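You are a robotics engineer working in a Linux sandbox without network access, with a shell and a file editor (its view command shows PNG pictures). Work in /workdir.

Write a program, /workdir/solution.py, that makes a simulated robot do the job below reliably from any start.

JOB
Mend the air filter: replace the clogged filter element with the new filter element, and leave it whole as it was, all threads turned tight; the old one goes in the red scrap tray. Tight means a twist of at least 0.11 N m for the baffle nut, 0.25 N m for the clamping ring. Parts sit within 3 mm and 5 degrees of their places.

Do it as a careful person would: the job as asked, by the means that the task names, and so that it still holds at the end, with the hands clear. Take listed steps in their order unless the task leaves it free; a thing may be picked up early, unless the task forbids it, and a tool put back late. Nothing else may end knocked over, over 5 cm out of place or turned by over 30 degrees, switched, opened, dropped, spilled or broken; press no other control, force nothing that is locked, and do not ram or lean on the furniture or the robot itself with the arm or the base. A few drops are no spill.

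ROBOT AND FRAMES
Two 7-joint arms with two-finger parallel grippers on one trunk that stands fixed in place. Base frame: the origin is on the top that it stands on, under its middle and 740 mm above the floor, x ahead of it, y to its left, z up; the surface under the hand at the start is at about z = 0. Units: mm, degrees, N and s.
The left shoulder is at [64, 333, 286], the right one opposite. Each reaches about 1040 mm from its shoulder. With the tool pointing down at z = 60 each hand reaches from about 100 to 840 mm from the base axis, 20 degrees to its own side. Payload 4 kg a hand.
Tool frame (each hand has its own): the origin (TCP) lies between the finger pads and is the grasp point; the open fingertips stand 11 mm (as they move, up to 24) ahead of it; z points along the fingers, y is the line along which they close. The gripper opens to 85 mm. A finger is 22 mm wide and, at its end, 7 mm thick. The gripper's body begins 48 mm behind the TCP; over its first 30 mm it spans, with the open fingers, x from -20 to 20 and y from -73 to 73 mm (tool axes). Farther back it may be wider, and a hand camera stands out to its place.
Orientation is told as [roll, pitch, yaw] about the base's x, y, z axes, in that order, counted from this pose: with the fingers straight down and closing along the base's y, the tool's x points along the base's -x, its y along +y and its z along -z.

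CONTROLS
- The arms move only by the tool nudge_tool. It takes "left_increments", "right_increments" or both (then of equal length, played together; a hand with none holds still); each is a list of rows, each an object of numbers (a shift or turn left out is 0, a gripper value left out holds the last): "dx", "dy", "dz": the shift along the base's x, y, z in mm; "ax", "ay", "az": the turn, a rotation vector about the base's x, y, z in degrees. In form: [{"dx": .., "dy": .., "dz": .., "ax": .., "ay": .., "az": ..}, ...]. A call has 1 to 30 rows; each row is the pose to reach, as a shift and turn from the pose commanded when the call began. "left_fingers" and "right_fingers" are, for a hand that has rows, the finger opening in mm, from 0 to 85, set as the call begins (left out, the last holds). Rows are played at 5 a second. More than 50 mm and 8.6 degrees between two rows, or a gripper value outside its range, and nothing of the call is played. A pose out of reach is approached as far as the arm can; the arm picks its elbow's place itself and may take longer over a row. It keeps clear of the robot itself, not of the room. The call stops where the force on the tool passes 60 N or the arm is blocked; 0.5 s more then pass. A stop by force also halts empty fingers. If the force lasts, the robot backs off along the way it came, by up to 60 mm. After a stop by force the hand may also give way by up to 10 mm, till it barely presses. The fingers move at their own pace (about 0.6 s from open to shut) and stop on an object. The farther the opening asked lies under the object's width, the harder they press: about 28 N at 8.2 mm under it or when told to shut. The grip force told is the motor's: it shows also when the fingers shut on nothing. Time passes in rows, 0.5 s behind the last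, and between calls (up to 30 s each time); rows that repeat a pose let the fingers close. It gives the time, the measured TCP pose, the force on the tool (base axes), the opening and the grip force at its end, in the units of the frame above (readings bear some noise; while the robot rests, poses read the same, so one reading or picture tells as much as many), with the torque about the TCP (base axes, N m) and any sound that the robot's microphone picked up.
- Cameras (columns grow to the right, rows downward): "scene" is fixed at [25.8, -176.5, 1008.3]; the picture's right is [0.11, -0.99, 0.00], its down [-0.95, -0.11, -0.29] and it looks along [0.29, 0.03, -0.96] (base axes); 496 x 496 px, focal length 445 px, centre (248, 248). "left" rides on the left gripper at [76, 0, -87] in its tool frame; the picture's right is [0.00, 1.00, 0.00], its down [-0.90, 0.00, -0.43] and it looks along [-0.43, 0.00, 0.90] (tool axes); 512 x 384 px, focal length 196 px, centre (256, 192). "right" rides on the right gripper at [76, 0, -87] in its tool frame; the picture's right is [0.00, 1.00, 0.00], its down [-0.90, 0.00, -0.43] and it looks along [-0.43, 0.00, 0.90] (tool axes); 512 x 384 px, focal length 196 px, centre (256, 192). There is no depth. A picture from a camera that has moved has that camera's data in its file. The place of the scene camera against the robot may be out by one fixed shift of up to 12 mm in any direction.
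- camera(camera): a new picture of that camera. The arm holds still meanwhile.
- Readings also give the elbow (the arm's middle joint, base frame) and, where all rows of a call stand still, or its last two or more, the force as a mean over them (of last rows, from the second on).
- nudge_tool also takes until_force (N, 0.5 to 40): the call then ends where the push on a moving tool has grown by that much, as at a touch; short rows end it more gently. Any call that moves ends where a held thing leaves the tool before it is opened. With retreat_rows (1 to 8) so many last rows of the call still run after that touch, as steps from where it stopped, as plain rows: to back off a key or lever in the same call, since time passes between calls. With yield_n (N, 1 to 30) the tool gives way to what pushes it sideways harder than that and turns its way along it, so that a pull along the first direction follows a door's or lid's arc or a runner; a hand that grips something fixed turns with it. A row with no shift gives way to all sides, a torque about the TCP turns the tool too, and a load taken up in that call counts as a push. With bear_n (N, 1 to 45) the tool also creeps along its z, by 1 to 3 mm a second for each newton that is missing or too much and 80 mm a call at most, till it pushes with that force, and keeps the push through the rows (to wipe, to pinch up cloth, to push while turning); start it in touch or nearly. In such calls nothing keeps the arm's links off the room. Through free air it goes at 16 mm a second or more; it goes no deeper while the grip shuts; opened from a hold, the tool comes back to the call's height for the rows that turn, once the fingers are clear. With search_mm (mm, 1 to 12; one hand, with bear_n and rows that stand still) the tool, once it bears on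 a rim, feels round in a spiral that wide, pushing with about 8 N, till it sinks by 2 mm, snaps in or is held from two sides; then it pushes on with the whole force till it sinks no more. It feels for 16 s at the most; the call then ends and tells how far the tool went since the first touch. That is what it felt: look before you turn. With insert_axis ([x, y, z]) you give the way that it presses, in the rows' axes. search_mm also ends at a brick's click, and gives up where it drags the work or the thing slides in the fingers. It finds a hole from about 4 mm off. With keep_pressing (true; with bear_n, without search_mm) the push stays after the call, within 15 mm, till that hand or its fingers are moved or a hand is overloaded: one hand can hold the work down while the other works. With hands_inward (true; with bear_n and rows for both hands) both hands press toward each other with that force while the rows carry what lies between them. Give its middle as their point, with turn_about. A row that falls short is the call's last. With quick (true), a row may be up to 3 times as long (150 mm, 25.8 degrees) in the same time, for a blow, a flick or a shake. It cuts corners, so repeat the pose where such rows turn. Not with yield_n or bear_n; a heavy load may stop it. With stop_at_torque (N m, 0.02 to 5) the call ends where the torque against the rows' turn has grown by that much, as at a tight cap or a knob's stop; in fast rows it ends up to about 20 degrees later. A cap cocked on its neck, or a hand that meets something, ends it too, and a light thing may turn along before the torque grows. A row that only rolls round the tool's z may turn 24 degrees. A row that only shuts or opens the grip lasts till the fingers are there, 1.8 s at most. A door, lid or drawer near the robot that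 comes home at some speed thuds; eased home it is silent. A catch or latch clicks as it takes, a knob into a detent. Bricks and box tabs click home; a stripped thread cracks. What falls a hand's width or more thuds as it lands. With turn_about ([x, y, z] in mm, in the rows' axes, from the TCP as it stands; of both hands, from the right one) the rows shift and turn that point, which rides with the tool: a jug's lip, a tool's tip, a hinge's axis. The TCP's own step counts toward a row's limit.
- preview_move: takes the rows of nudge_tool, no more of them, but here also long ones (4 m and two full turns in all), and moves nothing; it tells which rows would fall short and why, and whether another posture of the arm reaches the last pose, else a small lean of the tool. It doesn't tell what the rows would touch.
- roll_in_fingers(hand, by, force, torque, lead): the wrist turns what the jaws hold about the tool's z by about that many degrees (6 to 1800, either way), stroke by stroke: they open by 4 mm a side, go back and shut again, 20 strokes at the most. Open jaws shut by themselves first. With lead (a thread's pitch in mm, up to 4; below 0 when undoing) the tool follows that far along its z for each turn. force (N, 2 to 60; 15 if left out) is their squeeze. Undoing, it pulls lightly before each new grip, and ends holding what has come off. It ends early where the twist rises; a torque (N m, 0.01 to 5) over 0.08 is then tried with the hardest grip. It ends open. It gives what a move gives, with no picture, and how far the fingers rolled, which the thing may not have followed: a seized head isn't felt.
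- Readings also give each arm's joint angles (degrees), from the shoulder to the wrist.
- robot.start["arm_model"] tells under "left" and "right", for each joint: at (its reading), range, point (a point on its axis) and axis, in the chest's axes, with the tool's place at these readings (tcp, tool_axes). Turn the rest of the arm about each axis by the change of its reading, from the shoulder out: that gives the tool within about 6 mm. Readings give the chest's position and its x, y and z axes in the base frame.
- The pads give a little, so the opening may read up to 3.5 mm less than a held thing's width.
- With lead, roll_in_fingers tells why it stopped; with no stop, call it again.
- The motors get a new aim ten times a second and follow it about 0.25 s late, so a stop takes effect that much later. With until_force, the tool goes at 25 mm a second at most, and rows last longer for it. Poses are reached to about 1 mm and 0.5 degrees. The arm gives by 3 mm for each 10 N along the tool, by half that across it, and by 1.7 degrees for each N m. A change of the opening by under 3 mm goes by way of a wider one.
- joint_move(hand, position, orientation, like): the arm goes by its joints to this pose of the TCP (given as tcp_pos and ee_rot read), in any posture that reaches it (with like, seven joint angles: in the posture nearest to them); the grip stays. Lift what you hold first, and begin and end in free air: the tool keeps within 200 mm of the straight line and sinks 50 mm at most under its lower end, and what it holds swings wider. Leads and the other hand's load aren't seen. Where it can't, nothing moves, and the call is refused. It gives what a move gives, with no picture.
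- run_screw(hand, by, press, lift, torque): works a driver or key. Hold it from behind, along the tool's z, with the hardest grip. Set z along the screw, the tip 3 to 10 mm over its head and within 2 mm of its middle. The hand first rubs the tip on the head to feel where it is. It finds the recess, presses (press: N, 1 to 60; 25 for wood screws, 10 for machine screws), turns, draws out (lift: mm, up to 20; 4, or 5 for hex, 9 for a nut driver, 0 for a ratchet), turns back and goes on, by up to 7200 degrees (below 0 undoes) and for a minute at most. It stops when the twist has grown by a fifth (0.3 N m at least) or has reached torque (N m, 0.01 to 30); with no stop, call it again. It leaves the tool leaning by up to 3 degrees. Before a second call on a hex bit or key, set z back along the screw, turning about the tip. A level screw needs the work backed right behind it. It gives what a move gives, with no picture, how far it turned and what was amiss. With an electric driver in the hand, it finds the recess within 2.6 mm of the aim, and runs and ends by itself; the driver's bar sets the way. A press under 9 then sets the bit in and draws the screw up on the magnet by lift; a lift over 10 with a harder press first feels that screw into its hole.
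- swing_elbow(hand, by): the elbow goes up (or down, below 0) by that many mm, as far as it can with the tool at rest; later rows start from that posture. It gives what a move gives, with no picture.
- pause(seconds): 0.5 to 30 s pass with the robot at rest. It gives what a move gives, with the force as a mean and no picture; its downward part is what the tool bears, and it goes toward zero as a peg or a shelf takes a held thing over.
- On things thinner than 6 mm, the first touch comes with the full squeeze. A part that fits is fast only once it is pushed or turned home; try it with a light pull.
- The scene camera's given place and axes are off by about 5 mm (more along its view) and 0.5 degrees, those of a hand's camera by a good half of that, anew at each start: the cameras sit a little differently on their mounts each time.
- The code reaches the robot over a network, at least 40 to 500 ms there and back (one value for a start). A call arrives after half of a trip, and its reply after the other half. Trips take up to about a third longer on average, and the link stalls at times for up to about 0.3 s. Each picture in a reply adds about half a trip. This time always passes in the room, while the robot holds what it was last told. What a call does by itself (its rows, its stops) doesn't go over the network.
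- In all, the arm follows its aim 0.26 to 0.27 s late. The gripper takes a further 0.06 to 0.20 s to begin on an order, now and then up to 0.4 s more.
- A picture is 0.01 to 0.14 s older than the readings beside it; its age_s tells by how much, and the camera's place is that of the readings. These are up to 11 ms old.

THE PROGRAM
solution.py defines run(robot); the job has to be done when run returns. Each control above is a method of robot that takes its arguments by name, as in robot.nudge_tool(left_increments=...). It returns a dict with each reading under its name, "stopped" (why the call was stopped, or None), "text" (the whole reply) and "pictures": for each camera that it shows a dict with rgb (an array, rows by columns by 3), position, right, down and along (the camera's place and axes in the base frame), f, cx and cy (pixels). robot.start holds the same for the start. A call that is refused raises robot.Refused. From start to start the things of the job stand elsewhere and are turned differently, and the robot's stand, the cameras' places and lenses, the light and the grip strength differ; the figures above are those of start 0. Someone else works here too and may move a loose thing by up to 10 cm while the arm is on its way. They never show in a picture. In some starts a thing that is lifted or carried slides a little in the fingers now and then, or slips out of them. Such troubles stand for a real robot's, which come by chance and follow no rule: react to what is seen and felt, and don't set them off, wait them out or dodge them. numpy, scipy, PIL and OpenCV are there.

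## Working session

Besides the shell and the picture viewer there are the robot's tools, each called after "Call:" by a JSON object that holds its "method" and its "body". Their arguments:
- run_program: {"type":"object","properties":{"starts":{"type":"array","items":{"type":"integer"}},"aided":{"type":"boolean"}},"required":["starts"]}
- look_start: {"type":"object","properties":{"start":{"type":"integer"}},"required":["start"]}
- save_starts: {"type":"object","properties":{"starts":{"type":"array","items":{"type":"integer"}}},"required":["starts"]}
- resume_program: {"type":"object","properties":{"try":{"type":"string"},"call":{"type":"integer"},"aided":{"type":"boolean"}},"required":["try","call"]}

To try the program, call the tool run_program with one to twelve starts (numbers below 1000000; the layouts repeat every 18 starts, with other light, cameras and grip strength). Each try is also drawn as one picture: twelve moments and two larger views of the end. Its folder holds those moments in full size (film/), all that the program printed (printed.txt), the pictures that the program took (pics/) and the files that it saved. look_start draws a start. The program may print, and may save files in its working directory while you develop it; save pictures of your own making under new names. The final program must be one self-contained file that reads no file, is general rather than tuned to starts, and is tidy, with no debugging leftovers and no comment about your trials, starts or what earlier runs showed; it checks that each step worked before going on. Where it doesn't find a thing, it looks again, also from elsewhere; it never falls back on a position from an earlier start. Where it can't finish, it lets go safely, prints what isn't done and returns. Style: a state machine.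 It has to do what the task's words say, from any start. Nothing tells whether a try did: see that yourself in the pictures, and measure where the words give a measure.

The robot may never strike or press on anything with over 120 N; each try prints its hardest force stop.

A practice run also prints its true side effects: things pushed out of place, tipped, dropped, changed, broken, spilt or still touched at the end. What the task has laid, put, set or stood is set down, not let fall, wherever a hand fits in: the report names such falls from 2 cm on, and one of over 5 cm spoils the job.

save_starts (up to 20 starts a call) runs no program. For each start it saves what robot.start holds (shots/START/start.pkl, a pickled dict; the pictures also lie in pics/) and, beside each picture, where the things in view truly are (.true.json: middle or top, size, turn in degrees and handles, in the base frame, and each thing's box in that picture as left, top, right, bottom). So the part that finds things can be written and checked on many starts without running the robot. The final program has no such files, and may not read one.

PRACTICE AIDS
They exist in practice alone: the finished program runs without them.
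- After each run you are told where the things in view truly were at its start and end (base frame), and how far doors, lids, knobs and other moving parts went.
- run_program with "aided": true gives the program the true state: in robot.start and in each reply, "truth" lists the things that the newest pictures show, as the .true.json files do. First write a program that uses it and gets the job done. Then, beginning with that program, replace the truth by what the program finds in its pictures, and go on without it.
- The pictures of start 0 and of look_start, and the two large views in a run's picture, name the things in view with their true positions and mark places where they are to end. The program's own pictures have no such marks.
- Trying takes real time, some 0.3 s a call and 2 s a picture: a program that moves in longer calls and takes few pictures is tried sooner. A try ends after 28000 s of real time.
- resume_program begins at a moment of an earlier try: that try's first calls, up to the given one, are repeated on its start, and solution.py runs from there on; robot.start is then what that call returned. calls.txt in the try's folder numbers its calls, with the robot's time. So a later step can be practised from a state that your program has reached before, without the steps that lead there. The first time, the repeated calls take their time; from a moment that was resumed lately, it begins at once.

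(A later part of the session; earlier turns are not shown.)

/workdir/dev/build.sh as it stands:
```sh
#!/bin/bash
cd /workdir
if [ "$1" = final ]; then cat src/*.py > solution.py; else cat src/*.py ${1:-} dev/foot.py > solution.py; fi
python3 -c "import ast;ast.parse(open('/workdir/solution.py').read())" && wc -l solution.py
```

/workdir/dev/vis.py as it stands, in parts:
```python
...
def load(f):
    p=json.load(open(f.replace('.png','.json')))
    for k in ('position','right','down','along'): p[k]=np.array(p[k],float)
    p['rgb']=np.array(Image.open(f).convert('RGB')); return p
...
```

```bash
cd /workdir; ls runs | cut -d_ -f1 | sort | uniq -c; python3 - <<'E'
import json
print(json.dumps(json.load(open(sorted(__import__('glob').glob('shots/0/pics/*scene*true.json')+__import__('glob').glob('shots/0/*/*scene*true.json')+__import__('glob').glob('start0/pics/*true.json'))[0])))[:3000])
E
grep -l "tighten_ring" runs/02[0-2]*/log.txt
```

```text
      1 002
      1 003
      1 004
      1 005
      1 006
      1 007
      1 008
      1 009
      1 010
     10 011
      8 012
      1 013
      8 014
      1 015
      4 016
      1 017
      1 018
      2 019
      1 020
     10 021
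     12 022
     10 023
     10 024
     12 025
{"time_s": 0.0, "things": [{"name": "new filter element", "centre": [288.0, -291.0, 16.0], "size": [26.0, 26.0, 32.0], "yaw": 36.0, "tilt": 0, "foot_top_z": [0.0, 32.0], "box": [304, 270, 318, 284]}, {"name": "filter bowl", "centre": [200.0, -250.0, 111.0], "size": [51.0, 51.0, 102.0], "yaw": -90.0, "tilt": 0, "foot_top_z": [60.0, 162.0], "box": [284, 294, 305, 317]}, {"name": "bowl guard", "centre": [200.0, -250.0, 97.0], "size": [51.0, 51.0, 52.0], "yaw": -90.0, "tilt": 0, "foot_top_z": [71.0, 123.0], "box": [281, 294, 306, 320]}, {"name": "baffle nut", "centre": [200.0, -250.0, 106.0], "size": [31.0, 31.0, 20.0], "yaw": -90.0, "tilt": 0, "foot_top_z": [96.0, 116.0], "box": [286, 299, 301, 313]}, {"name": "clamping ring", "centre": [200.0, -250.0, 68.0], "size": [60.0, 60.0, 19.0], "yaw": -90.0, "tilt": 0, "foot_top_z": [59.0, 78.0], "box": [278, 296, 307, 324]}, {"name": "red scrap tray", "top": [260.0, -385.0, 4.0], "size": [84.0, 104.0], "yaw": -90.0}, {"name": "scrap tray", "centre": [260.0, -385.0, 13.0], "size": [90.0, 110.0, 25.0], "yaw": -90.0, "tilt": 0, "foot_top_z": [0.0, 25.0], "box": [329, 268, 374, 321]}, {"name": "leaflet", "centre": [509.0, -246.0, 133.0], "size": [420.0, 193.0, 265.0], "yaw": -93.0, "tilt": 0, "foot_top_z": [0.0, 265.0], "box": [207, 90, 428, 240]}]}
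runs/021_start14/log.txt
runs/021_start2/log.txt
runs/021_start7/log.txt
runs/021_start9/log.txt
```

```bash
cd /workdir; grep -l "tighten_ring\|ring" runs/*/log.txt | tr '\n' ' '; for d in runs/021_start14 runs/021_start2 runs/021_start7 runs/021_start9 runs/024_*; do if grep -q "STATE finish" $d/log.txt && grep -q "tighten_ring>swing" $d/log.txt; then echo "== $d"; grep -m1 -o "claing\[[^]]*\]" $d/log.txt; grep -E "tighten_ring" $d/log.txt | tail -10 | cut -c1-200 | head -6; grep -o "claing\[[^]]*\]" $d/log.txt | tail -1; fi; done
```

```text
runs/015_start16/log.txt runs/017_start0/log.txt runs/018_start0/log.txt runs/019_start3/log.txt runs/021_start1/log.txt runs/021_start10/log.txt runs/021_start13/log.txt runs/021_start14/log.txt runs/021_start16/log.txt runs/021_start2/log.txt runs/021_start6/log.txt runs/021_start7/log.txt runs/021_start9/log.txt runs/022_start11/log.txt runs/022_start12/log.txt runs/022_start15/log.txt runs/022_start16/log.txt runs/022_start17/log.txt runs/022_start19/log.txt runs/022_start24/log.txt runs/022_start28/log.txt runs/022_start4/log.txt runs/022_start5/log.txt runs/022_start8/log.txt runs/023_start0/log.txt runs/023_start1/log.txt runs/023_start10/log.txt runs/023_start12/log.txt runs/023_start15/log.txt runs/023_start16/log.txt runs/023_start3/log.txt runs/023_start4/log.txt runs/023_start5/log.txt runs/023_start8/log.txt runs/024_start1/log.txt runs/024_start11/log.txt runs/024_start12/log.txt runs/024_start13/log.txt runs/024_start16/log.txt runs/024_start17/log.txt runs/024_start3/log.txt runs/024_start5/log.txt runs/024_start6/log.txt runs/024_start9/log.txt runs/025_start108/log.txt runs/025_start109/log.txt runs/025_start111/log.txt runs/025_start112/log.txt runs/025_start114/log.txt runs/025_start115/log.txt runs/025_start116/log.txt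 runs/025_start118/log.txt runs/025_start119/log.txt runs/025_start122/log.txt runs/025_start123/log.txt runs/025_start124/log.txt == runs/021_start14
374 775 tighten_ring>grip_ring>fingers [199.1,-295.9,77.6] [-0.2,61.9,104.4] w 59.2 F [1.1,1.0,1.0] Tz 0.01
375 777 tighten_ring>swing_round_ring [201.3,-295.7,77.6] [-0.2,62.0,76.1] w 59.2 F [3.2,0.2,0.6] Tz -0.36 clarin[200,-300,68,-38,0] stopped in row 7 (left hand): the torque grew by the amount asked; 
376 779 tighten_ring>grip_ring>swing_round_ring [200.2,-295.4,78.0] [0.1,61.9,85.6] w 75.5 F [0.0,0.3,0.2] Tz -0.02 clarin[200,-300,68,-37,0]
377 781 tighten_ring>grip_ring>fingers [200.4,-295.2,78.3] [-0.1,61.9,85.5] w 58.3 F [0.7,1.5,-0.6] Tz 0.01 clarin[200,-300,68,-38,0]
378 785 tighten_ring>swing_round_ring [201.3,-295.3,78.1] [-0.2,61.7,75.3] w 58.3 F [-1.7,-0.5,0.2] Tz 0.01 clarin[200,-300,68,-48,0] stopped in row 12 (left hand): the torque grew by the amount asked
379 786 tighten_ring>leave_ring>fingers [201.3,-295.3,78.1] [-0.1,61.7,75.3] w 80.8 F [0.3,0.3,0.2] Tz 0.0
== runs/021_start2
373 768 tighten_ring>grip_ring>fingers [198.5,-245.0,77.5] [0.1,61.9,105.6] w 58.2 F [0.6,0.1,2.1] Tz 0.03
374 770 tighten_ring>swing_round_ring [201.3,-245.1,77.5] [0.2,61.8,74.8] w 58.2 F [1.7,-1.0,2.0] Tz -0.4 clarin[200,-250,68,-51,0] stopped in row 8 (left hand): the torque grew by the amount asked; t
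375 772 tighten_ring>grip_ring>swing_round_ring [200.8,-244.9,78.6] [0.7,61.8,86.3] w 74.9 F [0.1,0.4,0.0] Tz -0.03
376 773 tighten_ring>grip_ring>fingers [200.4,-244.8,78.7] [0.7,61.8,86.3] w 58.9 F [-0.4,-0.1,1.4] Tz 0.35
377 776 tighten_ring>swing_round_ring [200.8,-244.9,78.7] [0.6,61.8,82.6] w 58.9 F [0.1,0.2,0.6] Tz -0.46 clarin[200,-250,68,-54,0] stopped in row 5 (left hand): the torque grew by the amount asked; t
378 777 tighten_ring>leave_ring>fingers [200.7,-244.9,78.7] [0.6,61.8,83.1] w 80.5 F [0.3,0.6,-0.4] Tz -0.01
== runs/021_start7
370 794 tighten_ring>grip_ring>fingers [199.1,-295.2,77.7] [0.2,61.9,104.6] w 58.5 F [0.3,-2.8,2.1] Tz -0.02 clarin[200,-300,69,-43,0]
371 797 tighten_ring>swing_round_ring [202.9,-296.1,77.3] [0.3,61.9,53.1] w 58.5 F [-0.8,-0.7,1.2] Tz 0.11 clarin[200,-300,68,-95,0] stopped in row 12 (left hand): the torque grew by the amount asked;
372 800 tighten_ring>grip_ring>swing_round_ring [200.0,-294.6,77.9] [0.5,61.8,85.2] w 75.4 F [-1.1,0.5,0.0] Tz 0.02 clarin[200,-300,68,-94,0]
373 801 tighten_ring>grip_ring>fingers [200.6,-294.2,78.1] [0.3,61.8,85.1] w 59.3 F [1.3,0.4,0.5] Tz 0.3 clarin[200,-300,68,-95,0]
374 803 tighten_ring>swing_round_ring [200.8,-294.3,78.1] [0.1,61.8,82.6] w 59.3 F [1.4,0.2,0.3] Tz -0.46 clarin[200,-300,68,-97,0] stopped in row 4 (left hand): the torque grew by the amount asked; t
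375 804 tighten_ring>leave_ring>fingers [200.8,-294.3,78.1] [0.2,61.8,82.8] w 80.6 F [-0.2,0.2,0.2] Tz -0.02
== runs/021_start9
366 765 tighten_ring>grip_ring>fingers [198.8,-245.6,78.0] [0.4,62.0,105.8] w 58.9 F [-0.7,0.1,1.3] Tz -0.04
367 768 tighten_ring>swing_round_ring [201.7,-247.2,77.4] [0.0,61.9,61.6] w 58.9 F [1.0,-2.4,0.4] Tz 0.12 clarin[200,-250,68,-105,0] stopped in row 11 (left hand): the torque grew by the amount asked;
368 770 tighten_ring>grip_ring>swing_round_ring [200.5,-245.7,78.3] [1.0,62.0,87.0] w 75.5 F [-0.9,-0.5,0.1] Tz -0.02
369 772 tighten_ring>grip_ring>fingers [200.5,-245.6,78.4] [0.8,62.0,86.9] w 58.5 F [1.4,-0.9,0.5] Tz -0.3
370 775 tighten_ring>swing_round_ring [201.0,-245.7,78.3] [0.6,61.7,78.2] w 58.5 F [1.2,-0.8,-0.3] Tz -0.9 clarin[200,-250,68,-113,0] stopped in row 11 (left hand): the torque grew by the amount asked
371 777 tighten_ring>leave_ring>fingers [201.0,-245.7,78.3] [0.5,61.7,78.2] w 81.0 F [-0.4,0.8,0.8] Tz -0.01
== runs/024_start12
424 867 tighten_ring>grip_ring>fingers [199.0,-245.6,78.0] [0.2,61.9,105.5] w 59.4 F [0.5,0.7,-0.3] Tz -0.02
425 870 tighten_ring>swing_round_ring [202.1,-247.4,77.4] [-0.3,62.0,51.5] w 59.1 F [-0.2,-4.0,0.1] Tz 0.12 clarin[200,-250,68,89,0] stopped in row 13 (left hand): the torque grew by the amount asked;
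426 873 tighten_ring>grip_ring>swing_round_ring [200.9,-245.1,78.1] [0.6,61.9,86.7] w 74.9 F [-0.2,-0.3,0.2] Tz 0.01 filbow[200,-250,111,55,0]
427 875 tighten_ring>grip_ring>fingers [200.3,-244.9,78.1] [0.5,61.8,87.1] w 59.4 F [-1.2,2.4,-0.4] Tz -0.17
428 876 tighten_ring>swing_round_ring [200.4,-245.2,78.1] [0.6,61.7,86.0] w 59.4 F [0.1,0.2,-1.3] Tz -0.21 clarin[200,-250,68,88,0] stopped in row 3 (left hand): the torque grew by the amount asked; t
429 877 tighten_ring>leave_ring>fingers [200.3,-245.2,78.2] [0.6,61.7,86.7] w 80.4 F [-0.2,-0.3,0.7] Tz -0.01 clarin[200,-250,68,89,0]
== runs/024_start13
487 987 tighten_ring>grip_ring>fingers [198.4,-244.2,77.8] [-0.1,62.3,105.4] w 59.4 F [0.3,1.7,0.7] Tz 0.03
488 989 tighten_ring>swing_round_ring [203.0,-245.3,77.7] [-0.2,62.2,57.8] w 59.4 F [1.9,-2.4,2.0] Tz -0.37 clarin[200,-250,68,-74,0] stopped in row 11 (left hand): the torque grew by the amount asked
489 992 tighten_ring>grip_ring>swing_round_ring [201.0,-244.0,78.9] [0.0,61.9,86.5] w 75.5 F [0.0,0.1,-0.6] Tz 0.03 clarin[200,-250,68,-73,0]
490 993 tighten_ring>grip_ring>fingers [200.6,-244.2,77.8] [-0.1,61.9,86.4] w 59.0 F [-0.6,0.4,-0.3] Tz 0.41
491 1001 tighten_ring>swing_round_ring [202.8,-245.2,78.1] [-0.2,62.0,61.4] w 58.3 F [-1.2,0.1,0.5] Tz 0.71 clarin[200,-250,68,-83,0] stopped in row 28 (left hand): the torque grew by the amount asked
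492 1002 tighten_ring>leave_ring>fingers [202.8,-245.2,78.1] [-0.3,62.0,61.4] w 80.0 F [-0.1,0.5,0.4] Tz -0.01
== runs/024_start17
438 897 tighten_ring>grip_ring>fingers [198.5,-245.2,77.6] [0.1,62.0,105.7] w 59.2 F [0.9,1.8,0.5] Tz 0.08 clarin[200,-250,69,84,0]
439 900 tighten_ring>swing_round_ring [202.7,-245.7,77.1] [0.2,61.9,58.5] w 59.2 F [2.6,-0.8,-0.6] Tz -0.33 clarin[200,-250,68,37,0] stopped in row 11 (left hand): the torque grew by the amount asked;
440 902 tighten_ring>grip_ring>swing_round_ring [200.6,-245.2,77.8] [-0.1,62.1,85.9] w 75.5 F [0.0,-0.1,0.3] Tz -0.02
441 903 tighten_ring>grip_ring>fingers [200.7,-244.2,77.9] [-0.3,62.0,85.8] w 59.0 F [0.7,1.3,0.6] Tz -0.39
442 906 tighten_ring>swing_round_ring [201.1,-244.3,77.9] [-0.4,61.8,82.1] w 59.0 F [0.7,0.5,0.4] Tz -0.15 clarin[200,-250,68,34,0] stopped in row 6 (left hand): the torque grew by the amount asked; t
443 908 tighten_ring>leave_ring>fingers [201.0,-244.3,78.0] [-0.4,61.9,82.8] w 80.3 F [-0.2,0.6,0.0] Tz 0.0
== runs/024_start5
521 951 tighten_ring>grip_ring>fingers [198.9,-246.2,77.9] [0.3,61.9,105.9] w 59.3 F [-4.4,0.5,1.7] Tz -0.07
522 953 tighten_ring>swing_round_ring [199.4,-247.0,78.0] [0.4,61.9,100.3] w 59.3 F [-0.2,-2.5,1.2] Tz -0.32 clarin[200,-250,68,16,0] stopped in row 3 (left hand): the torque grew by the amount asked;
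523 955 tighten_ring>grip_ring>swing_round_ring [200.4,-246.4,78.9] [0.1,61.9,85.7] w 75.2 F [0.6,0.1,-0.1] Tz -0.01
524 956 tighten_ring>grip_ring>fingers [200.4,-245.9,78.9] [0.3,61.8,85.7] w 59.3 F [-1.3,0.5,0.4] Tz 0.25
525 959 tighten_ring>swing_round_ring [200.7,-246.0,78.9] [0.3,61.8,81.4] w 59.3 F [0.0,-1.0,0.7] Tz -0.04 clarin[200,-250,68,12,0] stopped in row 6 (left hand): the torque grew by the amount asked; t
526 960 tighten_ring>leave_ring>fingers [200.7,-245.9,78.9] [0.3,61.8,81.4] w 80.5 F [-0.8,-0.3,0.9] Tz -0.04
```

```bash
cd /workdir; wc -l dev/e*.py dev/x*.py; cat dev/resume.sh; grep -n -i "tight\|torque" dev/e*.py dev/x*.py | cut -c1-200 | head -40; for r in 002 003 004 005 006 007 008 009 010 013; do echo "== $r $(ls runs/${r}_*/ | tr '\n' ' ' | cut -c1-150)"; done
```

```text
   10 dev/e1.py
   26 dev/e10.py
   19 dev/e11.py
   11 dev/e12.py
   19 dev/e2.py
   32 dev/e3.py
   29 dev/e4.py
   34 dev/e5.py
   31 dev/e6.py
   11 dev/e7.py
   31 dev/e8.py
   21 dev/e9.py
    4 dev/ed.py
   23 dev/x1.py
   13 dev/x2.py
   51 dev/x3.py
   31 dev/x4.py
  396 total
#!/bin/bash
# resume.sh runs/NNN/state_N_name.pkl [override.py]
cd /workdir
b=$(basename $1 .pkl); n=$(echo $b | cut -d_ -f2); name=$(echo $b | cut -d_ -f3-)
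( echo; echo "RESUME = ('$(base64 -w0 $1)', '$name', $n)"; [ -n "$2" ] && cat $2 ) > /tmp/resume_part.py
dev/build.sh /tmp/resume_part.py; echo "try $(basename $(dirname $1)) call $n"
dev/e11.py:17:    print([robot.pause(seconds=0.5)['left_ft_torque'][2] for i in range(20)],file=f)
dev/e11.py:18:    print([robot.pause(seconds=3)['left_ft_torque'][2] for i in range(20)],file=f)
dev/e3.py:6:        r=L.last; p=np.array(r['left_tcp_pos']); F=np.array(r['left_force']); t=np.array(r['left_ft_torque'])+np.cross((p-c)/1000,F); return round(t[2],2)
dev/e6.py:27:        r=play(L,[(c+Z*z,Y(y)) for y in np.linspace(260,120,15)[1:]]+[(c+Z*z,Y(120))]*2,stop_at_torque=0.08); st(f'stroke{k}','nut')
dev/e7.py:8:        r=play(L,[(p,Y(y))]*6); print(round(y,1),round(r['left_ee_rot'][2]%360,1),r['left_ft_torque'],r['left_force'],r['left_width'],T(r,'nut'),extra(r))
dev/e8.py:6:        r=L.last; p=np.array(r['left_tcp_pos']); F=np.array(r['left_force']); t=np.array(r['left_ft_torque'])+np.cross((p-c)/1000,F); return round(t[2],2)
dev/e8.py:24:        r=play(L,[ring(p,z=z0) for p in np.linspace(105,40,13)[1:]]+[ring(40,z=z0)]*2,stop_at_torque=0.2); print(k,w,r['time_s'],r['left_force'],r['left_tcp_pos'],axt(),T(r,'ring'),T(r,'g
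dev/x1.py:15:    roll(by=1800.0, lead=1.0, torque=0.16)
dev/x1.py:16:    roll(by=1800.0, lead=1.0, torque=0.16)
dev/x1.py:17:    roll(by=90.0, lead=1.0, torque=0.16)
dev/x1.py:20:        note('try',t, h.go(replace(h.aim,yaw=h.aim.yaw-20.0), turn=1.0, stop_at_torque=t))
== 002 calls.txt film film.png pics printed.txt solution.py 
== 003 calls.txt film film.png pics printed.txt solution.py 
== 004 calls.txt film film.png pics printed.txt solution.py 
== 005 calls.txt film film.png pics printed.txt solution.py 
== 006 calls.txt film film.png pics printed.txt solution.py 
== 007 calls.txt film film.png pics printed.txt solution.py 
== 008 calls.txt film film.png pics printed.txt solution.py 
== 009 calls.txt film film.png printed.txt solution.py 
== 010 calls.txt film film.png pics printed.txt solution.py 
== 013 calls.txt film film.png log.txt pics printed.txt solution.py 
```

View /workdir/runs/025_start123/pics/316_left.png

```text
The path /workdir/runs/025_start123/pics/316_left.png does not exist. Please provide a valid path.
```

```bash
cd /workdir; ls runs/025_start123/pics | grep png | tr '\n' ' '; echo; cat dev/e11.py dev/e12.py; cat runs/010*/printed.txt | head -40 | cut -c1-250; cat runs/009*/printed.txt | head -40 | cut -c1-250; sed -n 310,320p runs/025_start123/calls.txt
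```

```text
000_left.png 000_right.png 000_scene.png 002_scene.png 005_left.png 009_left.png 012_left.png 016_left.png 019_left.png 023_left.png 026_left.png 137_left.png 215_left.png 218_left.png 231_left.png 241_left.png 245_left.png 261_left.png 264_left.png 268_left.png 342_left.png 346_left.png 364_left.png 369_left.png 372_left.png 376_left.png 379_left.png 384_left.png 388_left.png 391_left.png 394_left.png 397_left.png 417_left.png 420_left.png 424_left.png 443_left.png 
def run(robot):
    L = Arm(robot, 'left'); Rr=Arm(robot,'right'); f=open('log.txt','w')
    r=Rr.go([230,-720,430],[0,0,-30]); print(r['text'],file=f)
    rng=np.random.default_rng(0)
    L.go([260,-150,330],[0,0,90]); robot.camera(camera='scene')
    for k in range(8):
        p=np.array([200,-250,200])+rng.uniform(-30,30,3); yaw=rng.uniform(90,250)
        L.go(p,[0,0,yaw],hold=1); R=L.R
        out=[]
        for i in range(5):
            e=p-np.array(L.last['left_tcp_pos']); a=Rot.from_matrix(R@rpy2R(L.last['left_ee_rot']).T).as_rotvec(degrees=True)
            out.append(f"{np.round(e,1)}{np.linalg.norm(a):.1f}")
            g=1.0 if k%2 else 0.7
            L.last=robot.nudge_tool(left_increments=[dict(zip(('dx','dy','dz','ax','ay','az'),map(float,np.r_[e,a]*g)))]*2)
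        print(g,*out,file=f)
    print(robot.pause(seconds=2)['text'],file=f)
    print([robot.pause(seconds=0.5)['left_ft_torque'][2] for i in range(20)],file=f)
    print([robot.pause(seconds=3)['left_ft_torque'][2] for i in range(20)],file=f)
    print(robot.preview_move(left_increments=[dict(dx=-100,dy=0,dz=0),dict(dx=-130,dy=-30,dz=-100)]),file=f)
def run(robot):
    L=Hand(robot,'left'); R=Hand(robot,'right'); f=open('log.txt','w')
    c=flat([t for t in robot.start['truth'] if t['name']=='clamping ring'][0]['centre'])
    R.go(Pose(np.array([130,-720,430.]),-45)); print(R.read('joint angles'),R.read('elbow'),file=f)
    for off,z,yaw in [((70,130),330,20),((40,110),300,100),((10,30),205,100),((0,20),205,180),((0,20),205,255),((60,40),205,10),((60,60),205,55),((0,20),205,140),((0,20),205,220),((20,130),300,200),((100,130),150,160)]:
        p=Pose(c+[off[0],off[1],z],yaw)
        ok=L.can_follow([p])
        print(off,z,yaw,ok,end=' ',file=f)
        if ok:
            L.go(p,rest=2); robot.camera(camera='left'); print(L.read('joint angles'),end='',file=f)
        print(file=f)
grip t 773.2 [108.4, -160.4, 88.6] [0.1, -0.2, 89.9] F [0.1, 0.0, 0.3] T [-0.01, -0.03, 0.0] w 39.9 28.5 J 
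       [([109.0, -160.0, 10.0], -63.0, 0), ([109.0, -159.0, 37.0], -91.0, 0), ([108.0, -160.0, 51.0], -92.0, 0)] []
over t 777.1 [198.6, -251.7, 212.3] [0.1, -0.2, 89.9] F [-1.5, 0.6, -0.6] T [0.0, -0.01, 0.02] w 39.9 27.7 J 
       [([199.0, -251.0, 132.0], -63.0, 0), ([199.0, -251.0, 161.0], -91.0, 0), ([199.0, -251.0, 175.0], -92.0, 0)] []
down t 779.8 [199.3, -250.9, 165.4] [0.1, -0.2, 89.9] F [-0.5, -0.6, -0.3] T [0.01, 0.0, 0.05] w 39.9 28.2 J 
       [([200.0, -251.0, 85.0], -63.0, 0), ([199.0, -250.0, 114.0], -91.0, 0), ([199.0, -250.0, 128.0], -92.0, 0)] []
STOPPED stopped in row 14 (left hand): the force on the tool changed by as much as was asked; the 
seat t 783.3 [199.3, -251.3, 148.4] [0.1, -0.2, 89.9] F [0.0, 0.3, 0.0] T [0.02, 0.04, 0.0] w 39.9 28.0 J 
       [([200.0, -250.0, 74.0], -63.0, 0), ([200.0, -251.0, 97.0], -91.0, 0), ([199.0, -251.0, 111.0], -92.0, 0)] []
open t 785.1 [199.4, -251.3, 148.4] [0.1, -0.2, 89.9] F [0.1, -0.2, 0.3] T [-0.01, 0.0, 0.03] w 59.9 0.0 J 
       [([200.0, -250.0, 74.0], -63.0, 0), ([200.0, -251.0, 97.0], -91.0, 0), ([200.0, -251.0, 111.0], -92.0, 0)] []
0 58.5 806.3 [0.7, -0.6, 1.2] [204.0, -246.6, 81.5] -0.05 ([200.0, -250.0, 74.0], -128.0, 0) -91.0 []
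1 58.8 815.8 [-1.8, 1.1, 0.9] [204.0, -246.8, 81.1] -0.03 ([200.0, -250.0, 74.0], 168.0, 0) -91.0 []
2 59.5 825.9 [-0.7, -1.0, 3.5] [203.9, -246.7, 81.3] -0.03 ([200.0, -250.0, 73.0], 103.0, 0) -91.0 []
3 59.4 835.4 [2.2, 0.1, 0.4] [204.1, -246.5, 80.8] -0.05 ([200.0, -250.0, 73.0], 39.0, 0) -91.0 []
4 59.2 846.0 [0.9, -3.3, 0.7] [204.0, -246.7, 79.4] 0.0 ([200.0, -250.0, 73.0], -26.0, 0) -91.0 []
5 59.1 856.2 [0.1, -6.1, 0.1] [202.7, -247.5, 79.5] -0.02 ([200.0, -250.0, 72.0], -91.0, 0) -91.0 []
6 59.4 865.9 [1.3, -3.2, 1.9] [203.7, -246.9, 80.1] -0.04 ([200.0, -250.0, 72.0], -157.0, 0) -91.0 []
7 58.4 875.2 [0.1, -3.4, 4.2] [203.2, -247.5, 80.5] -0.01 ([200.0, -250.0, 71.0], 139.0, 0) -91.0 []
8 58.5 885.8 [-1.0, -2.8, 2.8] [203.3, -247.2, 79.7] 0.0 ([200.0, -250.0, 71.0], 73.0, 0) -91.0 []
9 58.4 895.6 [0.6, -2.4, 2.6] [203.6, -247.0, 79.1] -0.01 ([200.0, -250.0, 71.0], 8.0, 0) -91.0 []
10 59.1 904.9 [-1.0, 0.6, 0.3] [203.7, -246.9, 78.9] -0.04 ([200.0, -250.0, 70.0], -58.0, 0) -91.0 []
11 59.2 914.5 [-3.1, -1.1, 1.0] [203.5, -247.1, 78.6] -0.03 ([200.0, -250.0, 70.0], -124.0, 0) -91.0 []
12 59.0 923.8 [2.2, -0.5, 2.7] [203.6, -247.0, 78.5] -0.05 ([200.0, -250.0, 70.0], 170.0, 0) -91.0 []
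13 59.3 933.2 [1.9, -2.7, -0.6] [203.4, -247.2, 77.7] 0.09 ([200.0, -250.0, 69.0], 105.0, 0) -91.0 []
14 59.0 942.7 [1.2, 0.3, 3.5] [203.7, -247.0, 78.5] -0.05 ([200.0, -250.0, 69.0], 39.0, 0) -91.0 []
15 59.2 952.3 [0.3, -3.5, 3.2] [203.9, -246.9, 78.1] -0.0 ([200.0, -250.0, 68.0], -26.0, 0) -91.0 []
STOPPED stopped in row 10 (left hand): the torque grew by the amount asked; the commanded pose is 
16 59.2 961.2 [1.7, -2.1, -0.2] [202.3, -245.9, 77.0] 0.04 ([200.0, -250.0, 68.0], -68.0, 0) -91.0 ['stopped in row 10 (left hand): the torque grew by the amount asked; the commanded pose is now the measured one']
59.9 [0.8, -3.3, 1.9] 59.2 0.23 ([200.0, -250.0, 68.0], -69.0, 0) -91.0 []
57.9 [-0.6, -3.9, 1.4] 59.2 0.13 ([200.0, -250.0, 68.0], -71.0, 0) -91.0 []
55.9 [-1.2, -3.6, 0.2] 59.2 0.38 ([200.0, -250.0, 68.0], -72.0, 0) -91.0 []
53.9 [0.5, -2.7, -0.2] 59.2 0.6 ([200.0, -250.0, 68.0], -74.0, 0) -91.0 []
51.9 [1.8, -4.3, -0.2] 58.6 0.47 ([200.0, -250.0, 68.0], -74.0, 0) -91.0 []
49.9 [1.1, -4.8, 1.1] 58.6 0.34 ([200.0, -250.0, 68.0], -75.0, 0) -91.0 []
47.9 [1.7, -2.3, -0.7] 58.3 0.4 ([200.0, -250.0, 68.0], -75.0, 0) -91.0 []
45.9 [1.9, -2.9, 1.9] 58.3 0.41 ([200.0, -250.0, 68.0], -76.0, 0) -91.0 []
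43.9 [0.4, -2.4, 1.5] 58.3 0.86 ([200.0, -250.0, 68.0], -78.0, 0) -91.0 []
41.9 [0.6, -0.8, 2.7] 58.3 0.87 ([200.0, -250.0, 68.0], -79.0, 0) -91.0 []
39.9 [1.3, 0.0, 1.5] 58.3 0.97 ([200.0, -250.0, 68.0], -80.0, 0) -91.0 []
213.9 214.2 [-0.15, -0.11, 0.07] [3.2, 0.2, -0.2] 22.4 ([200.0, -250.0, 106.0], -8.0, 0) []
211.9 212.4 [0.04, -0.06, 0.09] [3.4, 0.4, 0.3] 22.4 ([200.0, -250.0, 106.0], -10.0, 0) []
209.9 210.3 [0.03, -0.06, 0.18] [3.2, -0.3, -0.3] 22.4 ([200.0, -250.0, 106.0], -12.0, 0) []
207.9 208.7 [0.06, -0.03, 0.21] [2.7, 0.0, 1.2] 22.4 ([200.0, -250.0, 106.0], -12.0, 0) []
205.9 206.3 [0.08, -0.01, 0.2] [4.0, -1.4, -1.0] 22.7 ([200.0, -250.0, 106.0], -12.0, 0) []
203.9 204.4 [0.11, 0.03, 0.1] [-0.6, -0.8, -0.2] 22.7 ([200.0, -250.0, 106.0], -12.0, 0) []
201.9 202.5 [-0.05, -0.02, 0.16] [-0.5, 0.7, -0.9] 22.7 ([200.0, -250.0, 106.0], -12.0, 0) []
199.9 200.3 [-0.03, -0.01, 0.16] [-1.7, 2.7, 2.7] 22.7 ([200.0, -250.0, 106.0], -12.0, 0) []
197.9 198.4 [0.07, 0.04, 0.14] [-0.5, -0.6, 0.3] 22.7 ([200.0, -250.0, 106.0], -12.0, 0) []
195.9 196.3 [-0.01, 0.01, 0.13] [-0.6, 2.9, 0.5] 22.7 ([200.0, -250.0, 106.0], -12.0, 0) []
190.9 191.1 [-0.05, 0.02, 0.07] [-0.5, 1.2, -0.8] 22.7 ([200.0, -250.0, 106.0], -12.0, 0) []
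185.9 186.1 [-0.05, 0.0, 0.01] [-2.0, 3.1, 1.0] 22.4 ([200.0, -250.0, 106.0], -12.0, 0) []
180.9 181.4 [-0.04, 0.05, 0.14] [-0.9, 2.3, -1.9] 22.4 ([200.0, -250.0, 106.0], -12.0, 0) []
175.9 176.3 [-0.06, 0.08, 0.18] [-0.5, 3.7, -1.5] 22.6 ([200.0, -250.0, 106.0], -12.0, 0) []
170.9 171.6 [-0.02, 0.0, 0.23] [-1.2, 3.4, 0.1] 22.6 ([200.0, -250.0, 106.0], -12.0, 0) []
165.9 166.3 [0.15, -0.02, 0.09] [-1.1, 2.4, -0.9] 22.6 ([200.0, -250.0, 106.0], -12.0, 0) []
160.9 161.2 [0.11, -0.07, 0.07] [1.4, 2.9, -0.5] 22.6 ([200.0, -250.0, 106.0], -12.0, 0) []
155.9 156.2 [-0.12, 0.03, -0.01] [0.1, 3.3, 0.2] 22.5 ([200.0, -250.0, 106.0], -12.0, 0) []
150.9 151.4 [0.11, -0.02, 0.16] [-0.4, 4.5, 0.1] 22.5 ([200.0, -250.0, 106.0], -12.0, 0) []
145.9 146.4 [-0.03, 0.06, 0.23] [-0.4, 3.3, -2.6] 22.7 ([200.0, -250.0, 106.0], -12.0, 0) []
140.9 141.5 [0.08, -0.13, 0.17] [0.9, 1.9, -1.0] 22.7 ([200.0, -250.0, 106.0], -12.0, 0) []
135.9 136.5 [0.12, -0.08, 0.11] [-0.1, 3.8, 0.1] 22.7 ([200.0, -250.0, 106.0], -12.0, 0) []
130.9 131.1 [0.09, -0.1, 0.05] [2.5, 1.2, -0.1] 22.7 ([200.0, -250.0, 106.0], -12.0, 0) []
125.9 126.3 [0.04, -0.01, 0.01] [1.6, 3.1, 0.5] 22.6 ([200.0, -250.0, 106.0], -12.0, 0) []
time_s: 765.5
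left_tcp_pos: [199.6, -249.4, 124.3]
left_ee_rot: [0.0, 0.0, 126.1]
left_force: [-0.2, 0.1, -0.5]
left_mean force: [0.08, -0.02, 0.04]
left_ft_torque: [-0.01, 0.02, 0.01]
left_width: 40. ([200.0, -250.0, 106.0], -12.0, 0)
time_s: 770.6
left_tcp_pos: [243.1, -363.0, 146.7]
left_ee_rot: [0.2, 0.2, -179.7]
left_force: [-0.2, 0.0, -0.9]
left_ft_torque: [-0.02, -0.03, 0.01]
left_width: 40.1
left_gripper_force: 0.0
left_joint angles: [76.2, 75.1, 42.3, 2.5, -41.7, 102.7, -74.7]
left_elbow: [164.4, -64.0, 390.9]
310 649.4 s nudge_tool
311 650.4 s nudge_tool
312 652.6 s nudge_tool
313 672.0 s nudge_tool
314 674.1 s nudge_tool
315 676.1 s nudge_tool
316 676.2 s camera
317 677.7 s nudge_tool
318 678.9 s nudge_tool
319 679.0 s preview_move
320 681.4 s nudge_tool
```

```bash
cd /workdir; cat dev/x1.py; cut -c1-220 runs/013*/log.txt | head -60; for d in runs/021_start14 runs/021_start2 runs/021_start7 runs/021_start9 runs/024_start12 runs/024_start13 runs/024_start17 runs/024_start5; do echo "== $d"; grep -E "tighten_nut" $d/log.txt | tail -6 | cut -c1-220 | head -4; done
```

```text
def remove_nut(self):
    h=self.hand
    def roll(**kw):
        h.reply=self.robot.roll_in_fingers(hand='left',**kw)
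        note(' | '.join(l for l in h.reply['text'].split('\n') if not l.startswith(('left_','right','chest'))), h.reply['left_joint angles'], [k for k in h.reply if not k.startswith(('left','right','chest'))])
        h.aim=h.measured()
    h.fingers(self.nut.opening, rest=1)
    self.travel(self.at_nut(85.0, HOVER))
    self.close_on(self.nut, self.at_nut(85.0))
    roll(by=-100.0, lead=-1.0, force=28.0)
    roll(by=-1800.0, lead=-1.0)
    roll(by=-900.0, lead=-1.0)
    self.look()
    note('fast', self.is_fast())
    roll(by=1800.0, lead=1.0, torque=0.16)
    roll(by=1800.0, lead=1.0, torque=0.16)
    roll(by=90.0, lead=1.0, torque=0.16)
    h.fingers(36.0); h.go(self.at_nut(120.0)); h.fingers(10.0)
    for t in (0.08,0.12,0.16,0.2):
        note('try',t, h.go(replace(h.aim,yaw=h.aim.yaw-20.0), turn=1.0, stop_at_torque=t))
        h.fingers(36.0); h.go(self.at_nut(120.0)); h.fingers(10.0)
    h.fingers(40.0)
Job.remove_nut=remove_nut
look 3.2 [ 259.7 -148.6  330.3] 85.2 (array([ 172., -130.,   16.]), -137.0, 0) [-18.6  87.7 314.3] ([260.0, -385.0, 13.0], -90.0, 0) []
above 6.7 [ 171.5 -131.1  190.4] 45.3 (array([ 172., -130.,   16.]), -137.0, 0) [  1.1  -1.1 174.4] ([260.0, -385.0, 13.0], -90.0, 0) []
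near 8.1 [ 173.5 -130.9   90.7] 45.3 (array([ 172., -130.,   16.]), -137.0, 0) [-1.2 -0.8 74.7] ([260.0, -385.0, 13.0], -90.0, 0) []
down 10.2 [ 171.1 -130.7   37.6] 45.3 (array([ 172., -130.,   16.]), -137.0, 0) [ 1.  -0.7 21.6] ([260.0, -385.0, 13.0], -90.0, 0) []
grip 12.2 [ 171.  -130.7   37.9] 25.2 (array([ 172., -131.,   16.]), -136.0, 0) [ 1.1  0.3 21.9] ([260.0, -385.0, 13.0], -90.0, 0) []
carry0 14.2 [ 172.1 -130.5  120.8] 25.2 (array([ 173., -131.,   99.]), -136.0, 0) [ 1.   0.5 21.8] ([260.0, -385.0, 13.0], -90.0, 0) []
carry1 15.8 [ 172.5 -129.6  216.5] 25.2 (array([ 173., -130.,  195.]), -136.0, 0) [ 0.6  0.4 21.5] ([260.0, -385.0, 13.0], -90.0, 0) []
carry2 17.1 [ 218.5 -150.1  216.1] 25.2 (array([ 219., -150.,  194.]), -136.0, 0) [ 0.6 -0.1 22.1] ([260.0, -385.0, 13.0], -90.0, 0) []
carry3 18.9 [ 117.9 -151.1  159.9] 25.2 (array([ 119., -151.,  138.]), -116.0, 0) [ 1.   0.3 21.9] ([260.0, -385.0, 13.0], -90.0, 0) []
carry4 20.7 [ 219.8 -151.3  216.8] 25.2 (array([ 220., -151.,  195.]), -136.0, 0) [ 0.3 -0.3 21.8] ([260.0, -385.0, 13.0], -90.0, 0) []
carry5 22.0 [ 170.6 -130.1  214.8] 25.2 (array([ 171., -130.,  193.]), -136.0, 0) [ 0.4 -0.1 21.8] ([260.0, -385.0, 13.0], -90.0, 0) []
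carry6 24.2 [ 172.9 -130.2   48.5] 25.2 (array([ 173., -130.,   27.]), -136.0, 0) [ 0.1 -0.2 21.5] ([260.0, -385.0, 13.0], -90.0, 0) []
set 27.1 [ 171.6 -130.6   38. ] 25.2 (array([ 172., -131.,   16.]), -136.0, 0) [ 0.4  0.4 22. ] ([260.0, -385.0, 13.0], -90.0, 0) ["stopped in row 8 (left hand): the force on the tool changed by as much as was asked; the
open 28.4 [ 171.5 -130.5   38.9] 45.7 (array([ 172., -131.,   16.]), -136.0, 0) [ 0.5  0.5 22.9] ([260.0, -385.0, 13.0], -90.0, 0) []
up 30.0 [ 173.4 -132.3  190.2] 45.7 (array([ 172., -131.,   16.]), -136.0, 0) [ -1.1  -1.6 174.2] ([260.0, -385.0, 13.0], -90.0, 0) []
above 31.3 [ 173.2 -132.3  190.2] 45.7 (array([ 172., -131.,   16.]), -136.0, 0) [ -0.9  -1.  174.2] ([260.0, -385.0, 13.0], -90.0, 0) []
near 32.7 [ 172.7 -131.    89.2] 45.7 (array([ 172., -131.,   16.]), -136.0, 0) [-0.6  0.1 73.2] ([260.0, -385.0, 13.0], -90.0, 0) []
down 34.9 [ 172.4 -130.6   37.1] 45.7 (array([ 172., -131.,   16.]), -136.0, 0) [-0.4  0.4 21.1] ([260.0, -385.0, 13.0], -90.0, 0) []
grip 36.6 [ 172.5 -130.5   37. ] 25.3 (array([ 172., -130.,   16.]), -136.0, 0) [-0.5 -0.5 21. ] ([260.0, -385.0, 13.0], -90.0, 0) []
carry0 38.6 [ 172.1 -130.7  119.7] 25.3 (array([ 172., -131.,   99.]), -136.0, 0) [-0.1  0.3 20.7] ([260.0, -385.0, 13.0], -90.0, 0) []
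carry1 40.2 [ 172.6 -130.1  217.9] 25.3 (array([ 172., -130.,  197.]), -136.0, 0) [-0.6 -0.1 20.9] ([260.0, -385.0, 13.0], -90.0, 0) []
carry2 41.5 [ 222.1 -151.3  216.8] 25.3 (array([ 221., -151.,  196.]), -136.0, 0) [-1.  -0.3 20.8] ([260.0, -385.0, 13.0], -90.0, 0) []
carry3 43.3 [ 119.6 -148.7  157.9] 25.3 (array([ 119., -149.,  137.]), -116.0, 0) [-0.8  0.1 20.9] ([260.0, -385.0, 13.0], -90.0, 0) []
carry4 45.1 [ 221.8 -146.6  214.5] 25.3 (array([ 221., -147.,  194.]), -136.0, 0) [-0.8  0.4 20.5] ([260.0, -385.0, 13.0], -90.0, 0) []
carry5 46.4 [ 171.5 -130.   216. ] 25.3 (array([ 171., -130.,  195.]), -136.0, 0) [-0.5 -0.  21. ] ([260.0, -385.0, 13.0], -90.0, 0) []
carry6 48.6 [ 173.1 -128.6   50.4] 25.3 (array([ 173., -129.,   30.]), -136.0, 0) [-0.1  0.4 20.4] ([260.0, -385.0, 13.0], -90.0, 0) []
set 51.6 [ 171.7 -129.5   36.8] 25.3 (array([ 171., -129.,   16.]), -136.0, 0) [-0.7 -0.5 20.8] ([260.0, -385.0, 13.0], -90.0, 0) ["stopped in row 9 (left hand): the force on the tool changed by as much as was asked; the
open 53.0 [ 171.7 -129.5   36.7] 45.6 (array([ 171., -129.,   16.]), -136.0, 0) [-0.7 -0.5 20.7] ([260.0, -385.0, 13.0], -90.0, 0) []
up 54.7 [ 173.2 -131.7  190.1] 45.6 (array([ 171., -129.,   16.]), -136.0, 0) [ -2.2  -3.  174.1] ([260.0, -385.0, 13.0], -90.0, 0) []
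above 56.0 [ 171.5 -129.8  189.4] 45.6 (array([ 171., -129.,   16.]), -136.0, 0) [ -0.5  -0.8 173.4] ([260.0, -385.0, 13.0], -90.0, 0) []
near 57.4 [ 173.  -129.6   89.6] 45.6 (array([ 157., -143.,   16.]), -136.0, 1) [-15.9  13.4  73.6] ([260.0, -385.0, 13.0], -90.0, 0) []
== runs/021_start14
287 579 tighten_nut>grip_nut>fingers [200.0,-300.6,127.6] [0.1,0.1,-105.8] w 22.8 F [1.3,-0.4,0.3] Tz -0.05
288 581 tighten_nut [199.0,-300.5,127.5] [-0.3,0.2,-162.5] w 22.8 F [0.4,-0.7,1.5] Tz -0.09 bafnut[200,-300,106,87,0] stopped in row 8 (left hand): the torque grew by the amount asked; the commanded pose is n
289 583 tighten_nut>open_round_nut [199.2,-300.4,127.4] [-0.1,0.2,-132.0] w 36.6 F [-0.5,0.4,-0.4] Tz -0.02
290 595 tighten_nut>tighten [200.1,-299.9,126.9] [-0.1,0.5,-149.9] w 34.5 F [-0.7,0.1,0.9] Tz 0.0 bafnut[200,-300,106,73,0] fingers rolled: 11.0 strokes: 2 stopped: the twist at the wrist rose to the torque asked for
== runs/021_start2
287 565 tighten_nut>grip_nut>fingers [199.8,-250.6,126.8] [0.5,0.0,-101.7] w 22.7 F [-1.5,1.8,1.2] Tz 0.04
288 567 tighten_nut [199.7,-250.1,126.5] [0.3,0.0,-160.3] w 22.7 F [-1.0,1.1,0.1] Tz -0.1 bafnut[200,-250,106,20,0] stopped in row 8 (left hand): the torque grew by the amount asked; the commanded pose is n
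289 569 tighten_nut>open_round_nut [199.3,-250.5,126.7] [0.4,0.1,-131.5] w 36.0 F [0.4,-0.2,-0.4] Tz 0.0
290 589 tighten_nut>tighten [199.7,-250.3,127.1] [0.1,0.1,-147.6] w 36.0 F [-0.4,0.4,0.7] Tz -0.01 bafnut[200,-250,106,16,0] fingers rolled: 11.0 strokes: 3 stopped: the twist at the wrist rose to the torque asked for
== runs/021_start7
289 596 tighten_nut>grip_nut>fingers [200.0,-301.1,126.9] [0.0,0.6,-102.9] w 23.0 F [-0.8,0.8,0.7] Tz 0.02
290 598 tighten_nut [199.1,-300.5,126.8] [0.0,0.5,-155.4] w 23.0 F [-0.1,-0.6,-0.3] Tz -0.1 bafnut[200,-300,106,-3,0] stopped in row 7 (left hand): the torque grew by the amount asked; the commanded pose is n
291 600 tighten_nut>open_round_nut [199.2,-300.4,126.4] [0.1,0.5,-132.0] w 35.7 F [0.1,0.1,0.3] Tz -0.01 bafnut[200,-300,106,-2,0]
292 611 tighten_nut>tighten [199.5,-300.6,126.2] [0.0,0.5,-141.0] w 34.3 F [-0.1,0.1,0.2] Tz 0.01 bafnut[200,-300,106,-9,0] fingers rolled: 1.0 strokes: 2 stopped: the twist at the wrist rose to the torque asked for
== runs/021_start9
282 564 tighten_nut>grip_nut>fingers [198.9,-255.3,127.6] [0.4,0.2,-101.6] w 23.0 F [-3.2,1.1,0.6] Tz 0.04
283 569 tighten_nut [198.2,-247.9,127.0] [0.0,-1.1,131.7] w 22.4 F [-0.8,-0.1,0.6] Tz -0.08 bafnut[200,-250,106,118,0] stopped in row 14 (left hand): the torque grew by the amount asked; the commanded pose is 
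284 573 tighten_nut>open_round_nut [197.5,-248.0,127.6] [-0.1,-1.1,-131.7] w 36.4 F [0.7,0.0,0.0] Tz -0.01
285 592 tighten_nut>tighten [199.8,-250.1,127.9] [0.2,-0.9,-142.4] w 34.4 F [0.1,0.3,-0.3] Tz -0.01 bafnut[200,-250,106,111,0] fingers rolled: 9.0 strokes: 3 stopped: the twist at the wrist rose to the torque asked for
== runs/024_start12
342 663 tighten_nut>grip_nut>fingers [200.3,-249.9,126.9] [-0.5,0.2,-101.2] w 22.4 F [0.0,0.4,0.1] Tz -0.03 bafnut[200,-250,106,98,0]
343 665 tighten_nut [200.3,-249.8,126.8] [-0.4,0.3,-156.1] w 22.4 F [0.4,1.2,0.3] Tz -0.1 bafnut[200,-250,106,41,0] stopped in row 7 (left hand): the torque grew by the amount asked; the commanded pose is n
344 667 tighten_nut>open_round_nut [200.3,-249.7,126.8] [-0.3,0.3,-131.5] w 36.4 F [-0.5,-0.2,-0.1] Tz -0.01
345 686 tighten_nut>tighten [200.3,-249.7,126.8] [-0.1,0.2,-134.8] w 34.3 F [0.6,0.0,0.5] Tz 0.02 bafnut[200,-250,106,31,0] fingers rolled: 1.0 strokes: 3 stopped: the twist at the wrist rose to the torque asked for
== runs/024_start13
403 776 tighten_nut>grip_nut>fingers [200.0,-250.2,126.2] [0.1,0.1,-101.5] w 22.4 F [2.2,0.4,0.2] Tz 0.02
404 779 tighten_nut [199.8,-250.1,126.0] [-0.1,0.2,-166.4] w 22.0 F [2.2,-0.7,0.3] Tz -0.09 bafnut[200,-250,106,58,0] stopped in row 8 (left hand): the torque grew by the amount asked; the commanded pose is n
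405 781 tighten_nut>open_round_nut [199.2,-250.0,125.4] [0.1,0.3,-131.1] w 36.1 F [-0.5,-0.9,0.1] Tz 0.0
406 800 tighten_nut>tighten [199.4,-250.5,126.3] [0.0,0.3,-138.6] w 34.4 F [0.3,-0.1,0.2] Tz 0.0 bafnut[200,-250,106,55,0] fingers rolled: 9.0 strokes: 3 stopped: the twist at the wrist rose to the torque asked for
== runs/024_start17
351 677 tighten_nut>grip_nut>fingers [199.9,-251.5,127.1] [-0.3,0.5,-101.6] w 22.5 F [-2.3,1.3,0.4] Tz -0.01
352 679 tighten_nut [198.8,-250.6,126.9] [-0.5,0.4,-157.1] w 22.5 F [-0.4,-0.2,0.7] Tz -0.02 bafnut[200,-250,106,-143,0] stopped in row 7 (left hand): the torque grew by the amount asked; the commanded pose is n
353 681 tighten_nut>open_round_nut [198.5,-250.8,126.7] [-0.4,0.4,-131.0] w 36.6 F [0.0,-0.8,-0.7] Tz 0.0
354 700 tighten_nut>tighten [199.3,-250.7,126.4] [-0.3,0.5,-137.0] w 34.3 F [0.2,-0.3,0.0] Tz 0.0 bafnut[200,-250,106,-153,0] fingers rolled: 1.0 strokes: 3 stopped: the twist at the wrist rose to the torque asked for
== runs/024_start5
358 668 tighten_nut>grip_nut>fingers [199.1,-253.2,127.7] [0.2,0.5,-101.8] w 22.8 F [-4.3,2.1,0.5] Tz 0.0 bafnut[200,-250,106,177,0]
359 670 tighten_nut [197.2,-251.0,127.5] [0.1,0.2,-156.4] w 22.5 F [-0.8,-0.1,0.4] Tz -0.03 bafnut[200,-250,106,126,0] stopped in row 7 (left hand): the torque grew by the amount asked; the commanded pose is n
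360 671 tighten_nut>open_round_nut [197.3,-251.3,127.5] [0.1,0.3,-131.2] w 36.5 F [-0.4,0.0,0.2] Tz -0.01
361 683 tighten_nut>tighten [197.7,-251.5,127.7] [-0.2,0.3,-145.3] w 34.3 F [-0.4,0.0,-0.5] Tz -0.01 bafnut[200,-250,106,109,0] fingers rolled: 11.0 strokes: 2 stopped: the twist at the wrist rose to the torque asked for
```

```bash
cd /workdir; grep camera runs/025_start123/calls.txt | tr '\n' ';'; echo; cat dev/lib.py | head -60; cat runs/025_start123/pics/342_left.json
```

```text
2 3.0 s camera;5 5.6 s camera;8 9.1 s camera;11 10.9 s camera;14 14.2 s camera;17 17.5 s camera;20 20.0 s camera;23 22.3 s camera;110 218.5 s camera;179 361.4 s camera;182 367.9 s camera;194 385.5 s camera;203 404.4 s camera;207 412.1 s camera;221 435.9 s camera;224 438.0 s camera;228 441.8 s camera;296 630.6 s camera;300 634.6 s camera;316 676.2 s camera;321 681.5 s camera;324 687.8 s camera;328 699.8 s camera;331 703.6 s camera;335 714.5 s camera;339 720.3 s camera;342 725.0 s camera;345 729.5 s camera;348 734.4 s camera;367 765.1 s camera;370 769.1 s camera;374 772.8 s camera;392 810.8 s camera;
import sys,glob,json,pickle,os
from PIL import Image,ImageDraw
exec(''.join(open(f).read() for f in sorted(glob.glob('/workdir/src/*.py'))))
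sys.path.insert(0,'/workdir/dev'); import vis
np.set_printoptions(precision=2,suppress=True,linewidth=200)
def truth0(i,name):
    for cam in ('scene','left','right'):
        for t in json.load(open(f'/workdir/shots/{i%18}/pics/000_{cam}.true.json'))['things']:
            if t['name']==name: return t
FY={i:truth0(i,'clamping ring')['centre'][1] for i in range(18)}
def tile(v,centre,half,s,dots=()):
    u0,v0=int(centre[0]-half),int(centre[1]-half)
    im=Image.fromarray(v.rgb.astype(np.uint8)).crop((u0,v0,u0+2*half,v0+2*half)).resize((2*half*s,2*half*s),Image.BICUBIC); d=ImageDraw.Draw(im)
    for uv,col in dots:
        for a in (np.reshape(uv,(-1,2))+0.5-[u0,v0])*s: d.rectangle([a[0]-.5,a[1]-.5,a[0]+.5,a[1]+.5],fill=col)
    return im
def sheet(ims,cols,out='/tmp/m.png'):
    w=max(i.width for i in ims);h=max(i.height for i in ims)
    W=Image.new('RGB',(w*cols,h*((len(ims)+cols-1)//cols)))
    for k,i in enumerate(ims): W.paste(i,(w*(k%cols),h*(k//cols)))
    W.save(out)

import zlib,io
class _U(pickle.Unpickler):
    def persistent_load(self,k): return None if k=='robot' else globals()[k]
def job_of(run,name='undo_ring'):
    return _U(io.BytesIO(zlib.decompress(open(sorted(glob.glob(f'/workdir/runs/{run}/state_*_{name}.pkl'))[0],'rb').read()))).load()
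def pics(run): return sorted(glob.glob(f'/workdir/runs/{run}/pics/*_left.png'))
def overlay(v,th,half=30,s=6,covers=()):
    pts,nr,px,fd=trace(v,th,covers,2)
    return tile(v,v.project(th.at+UP*10),half,s,[(v.project(pts),'cyan'),(px[fd],'red')])
{"position": [217.3, -174.0, 317.2], "right": [-0.5771, -0.8166, 0.0006], "down": [-0.8166, 0.5771, 0.0037], "along": [-0.0033, 0.0017, -1.0], "f": 196.1, "cx": 256.0, "cy": 192.0, "age_s": 0.031}
```

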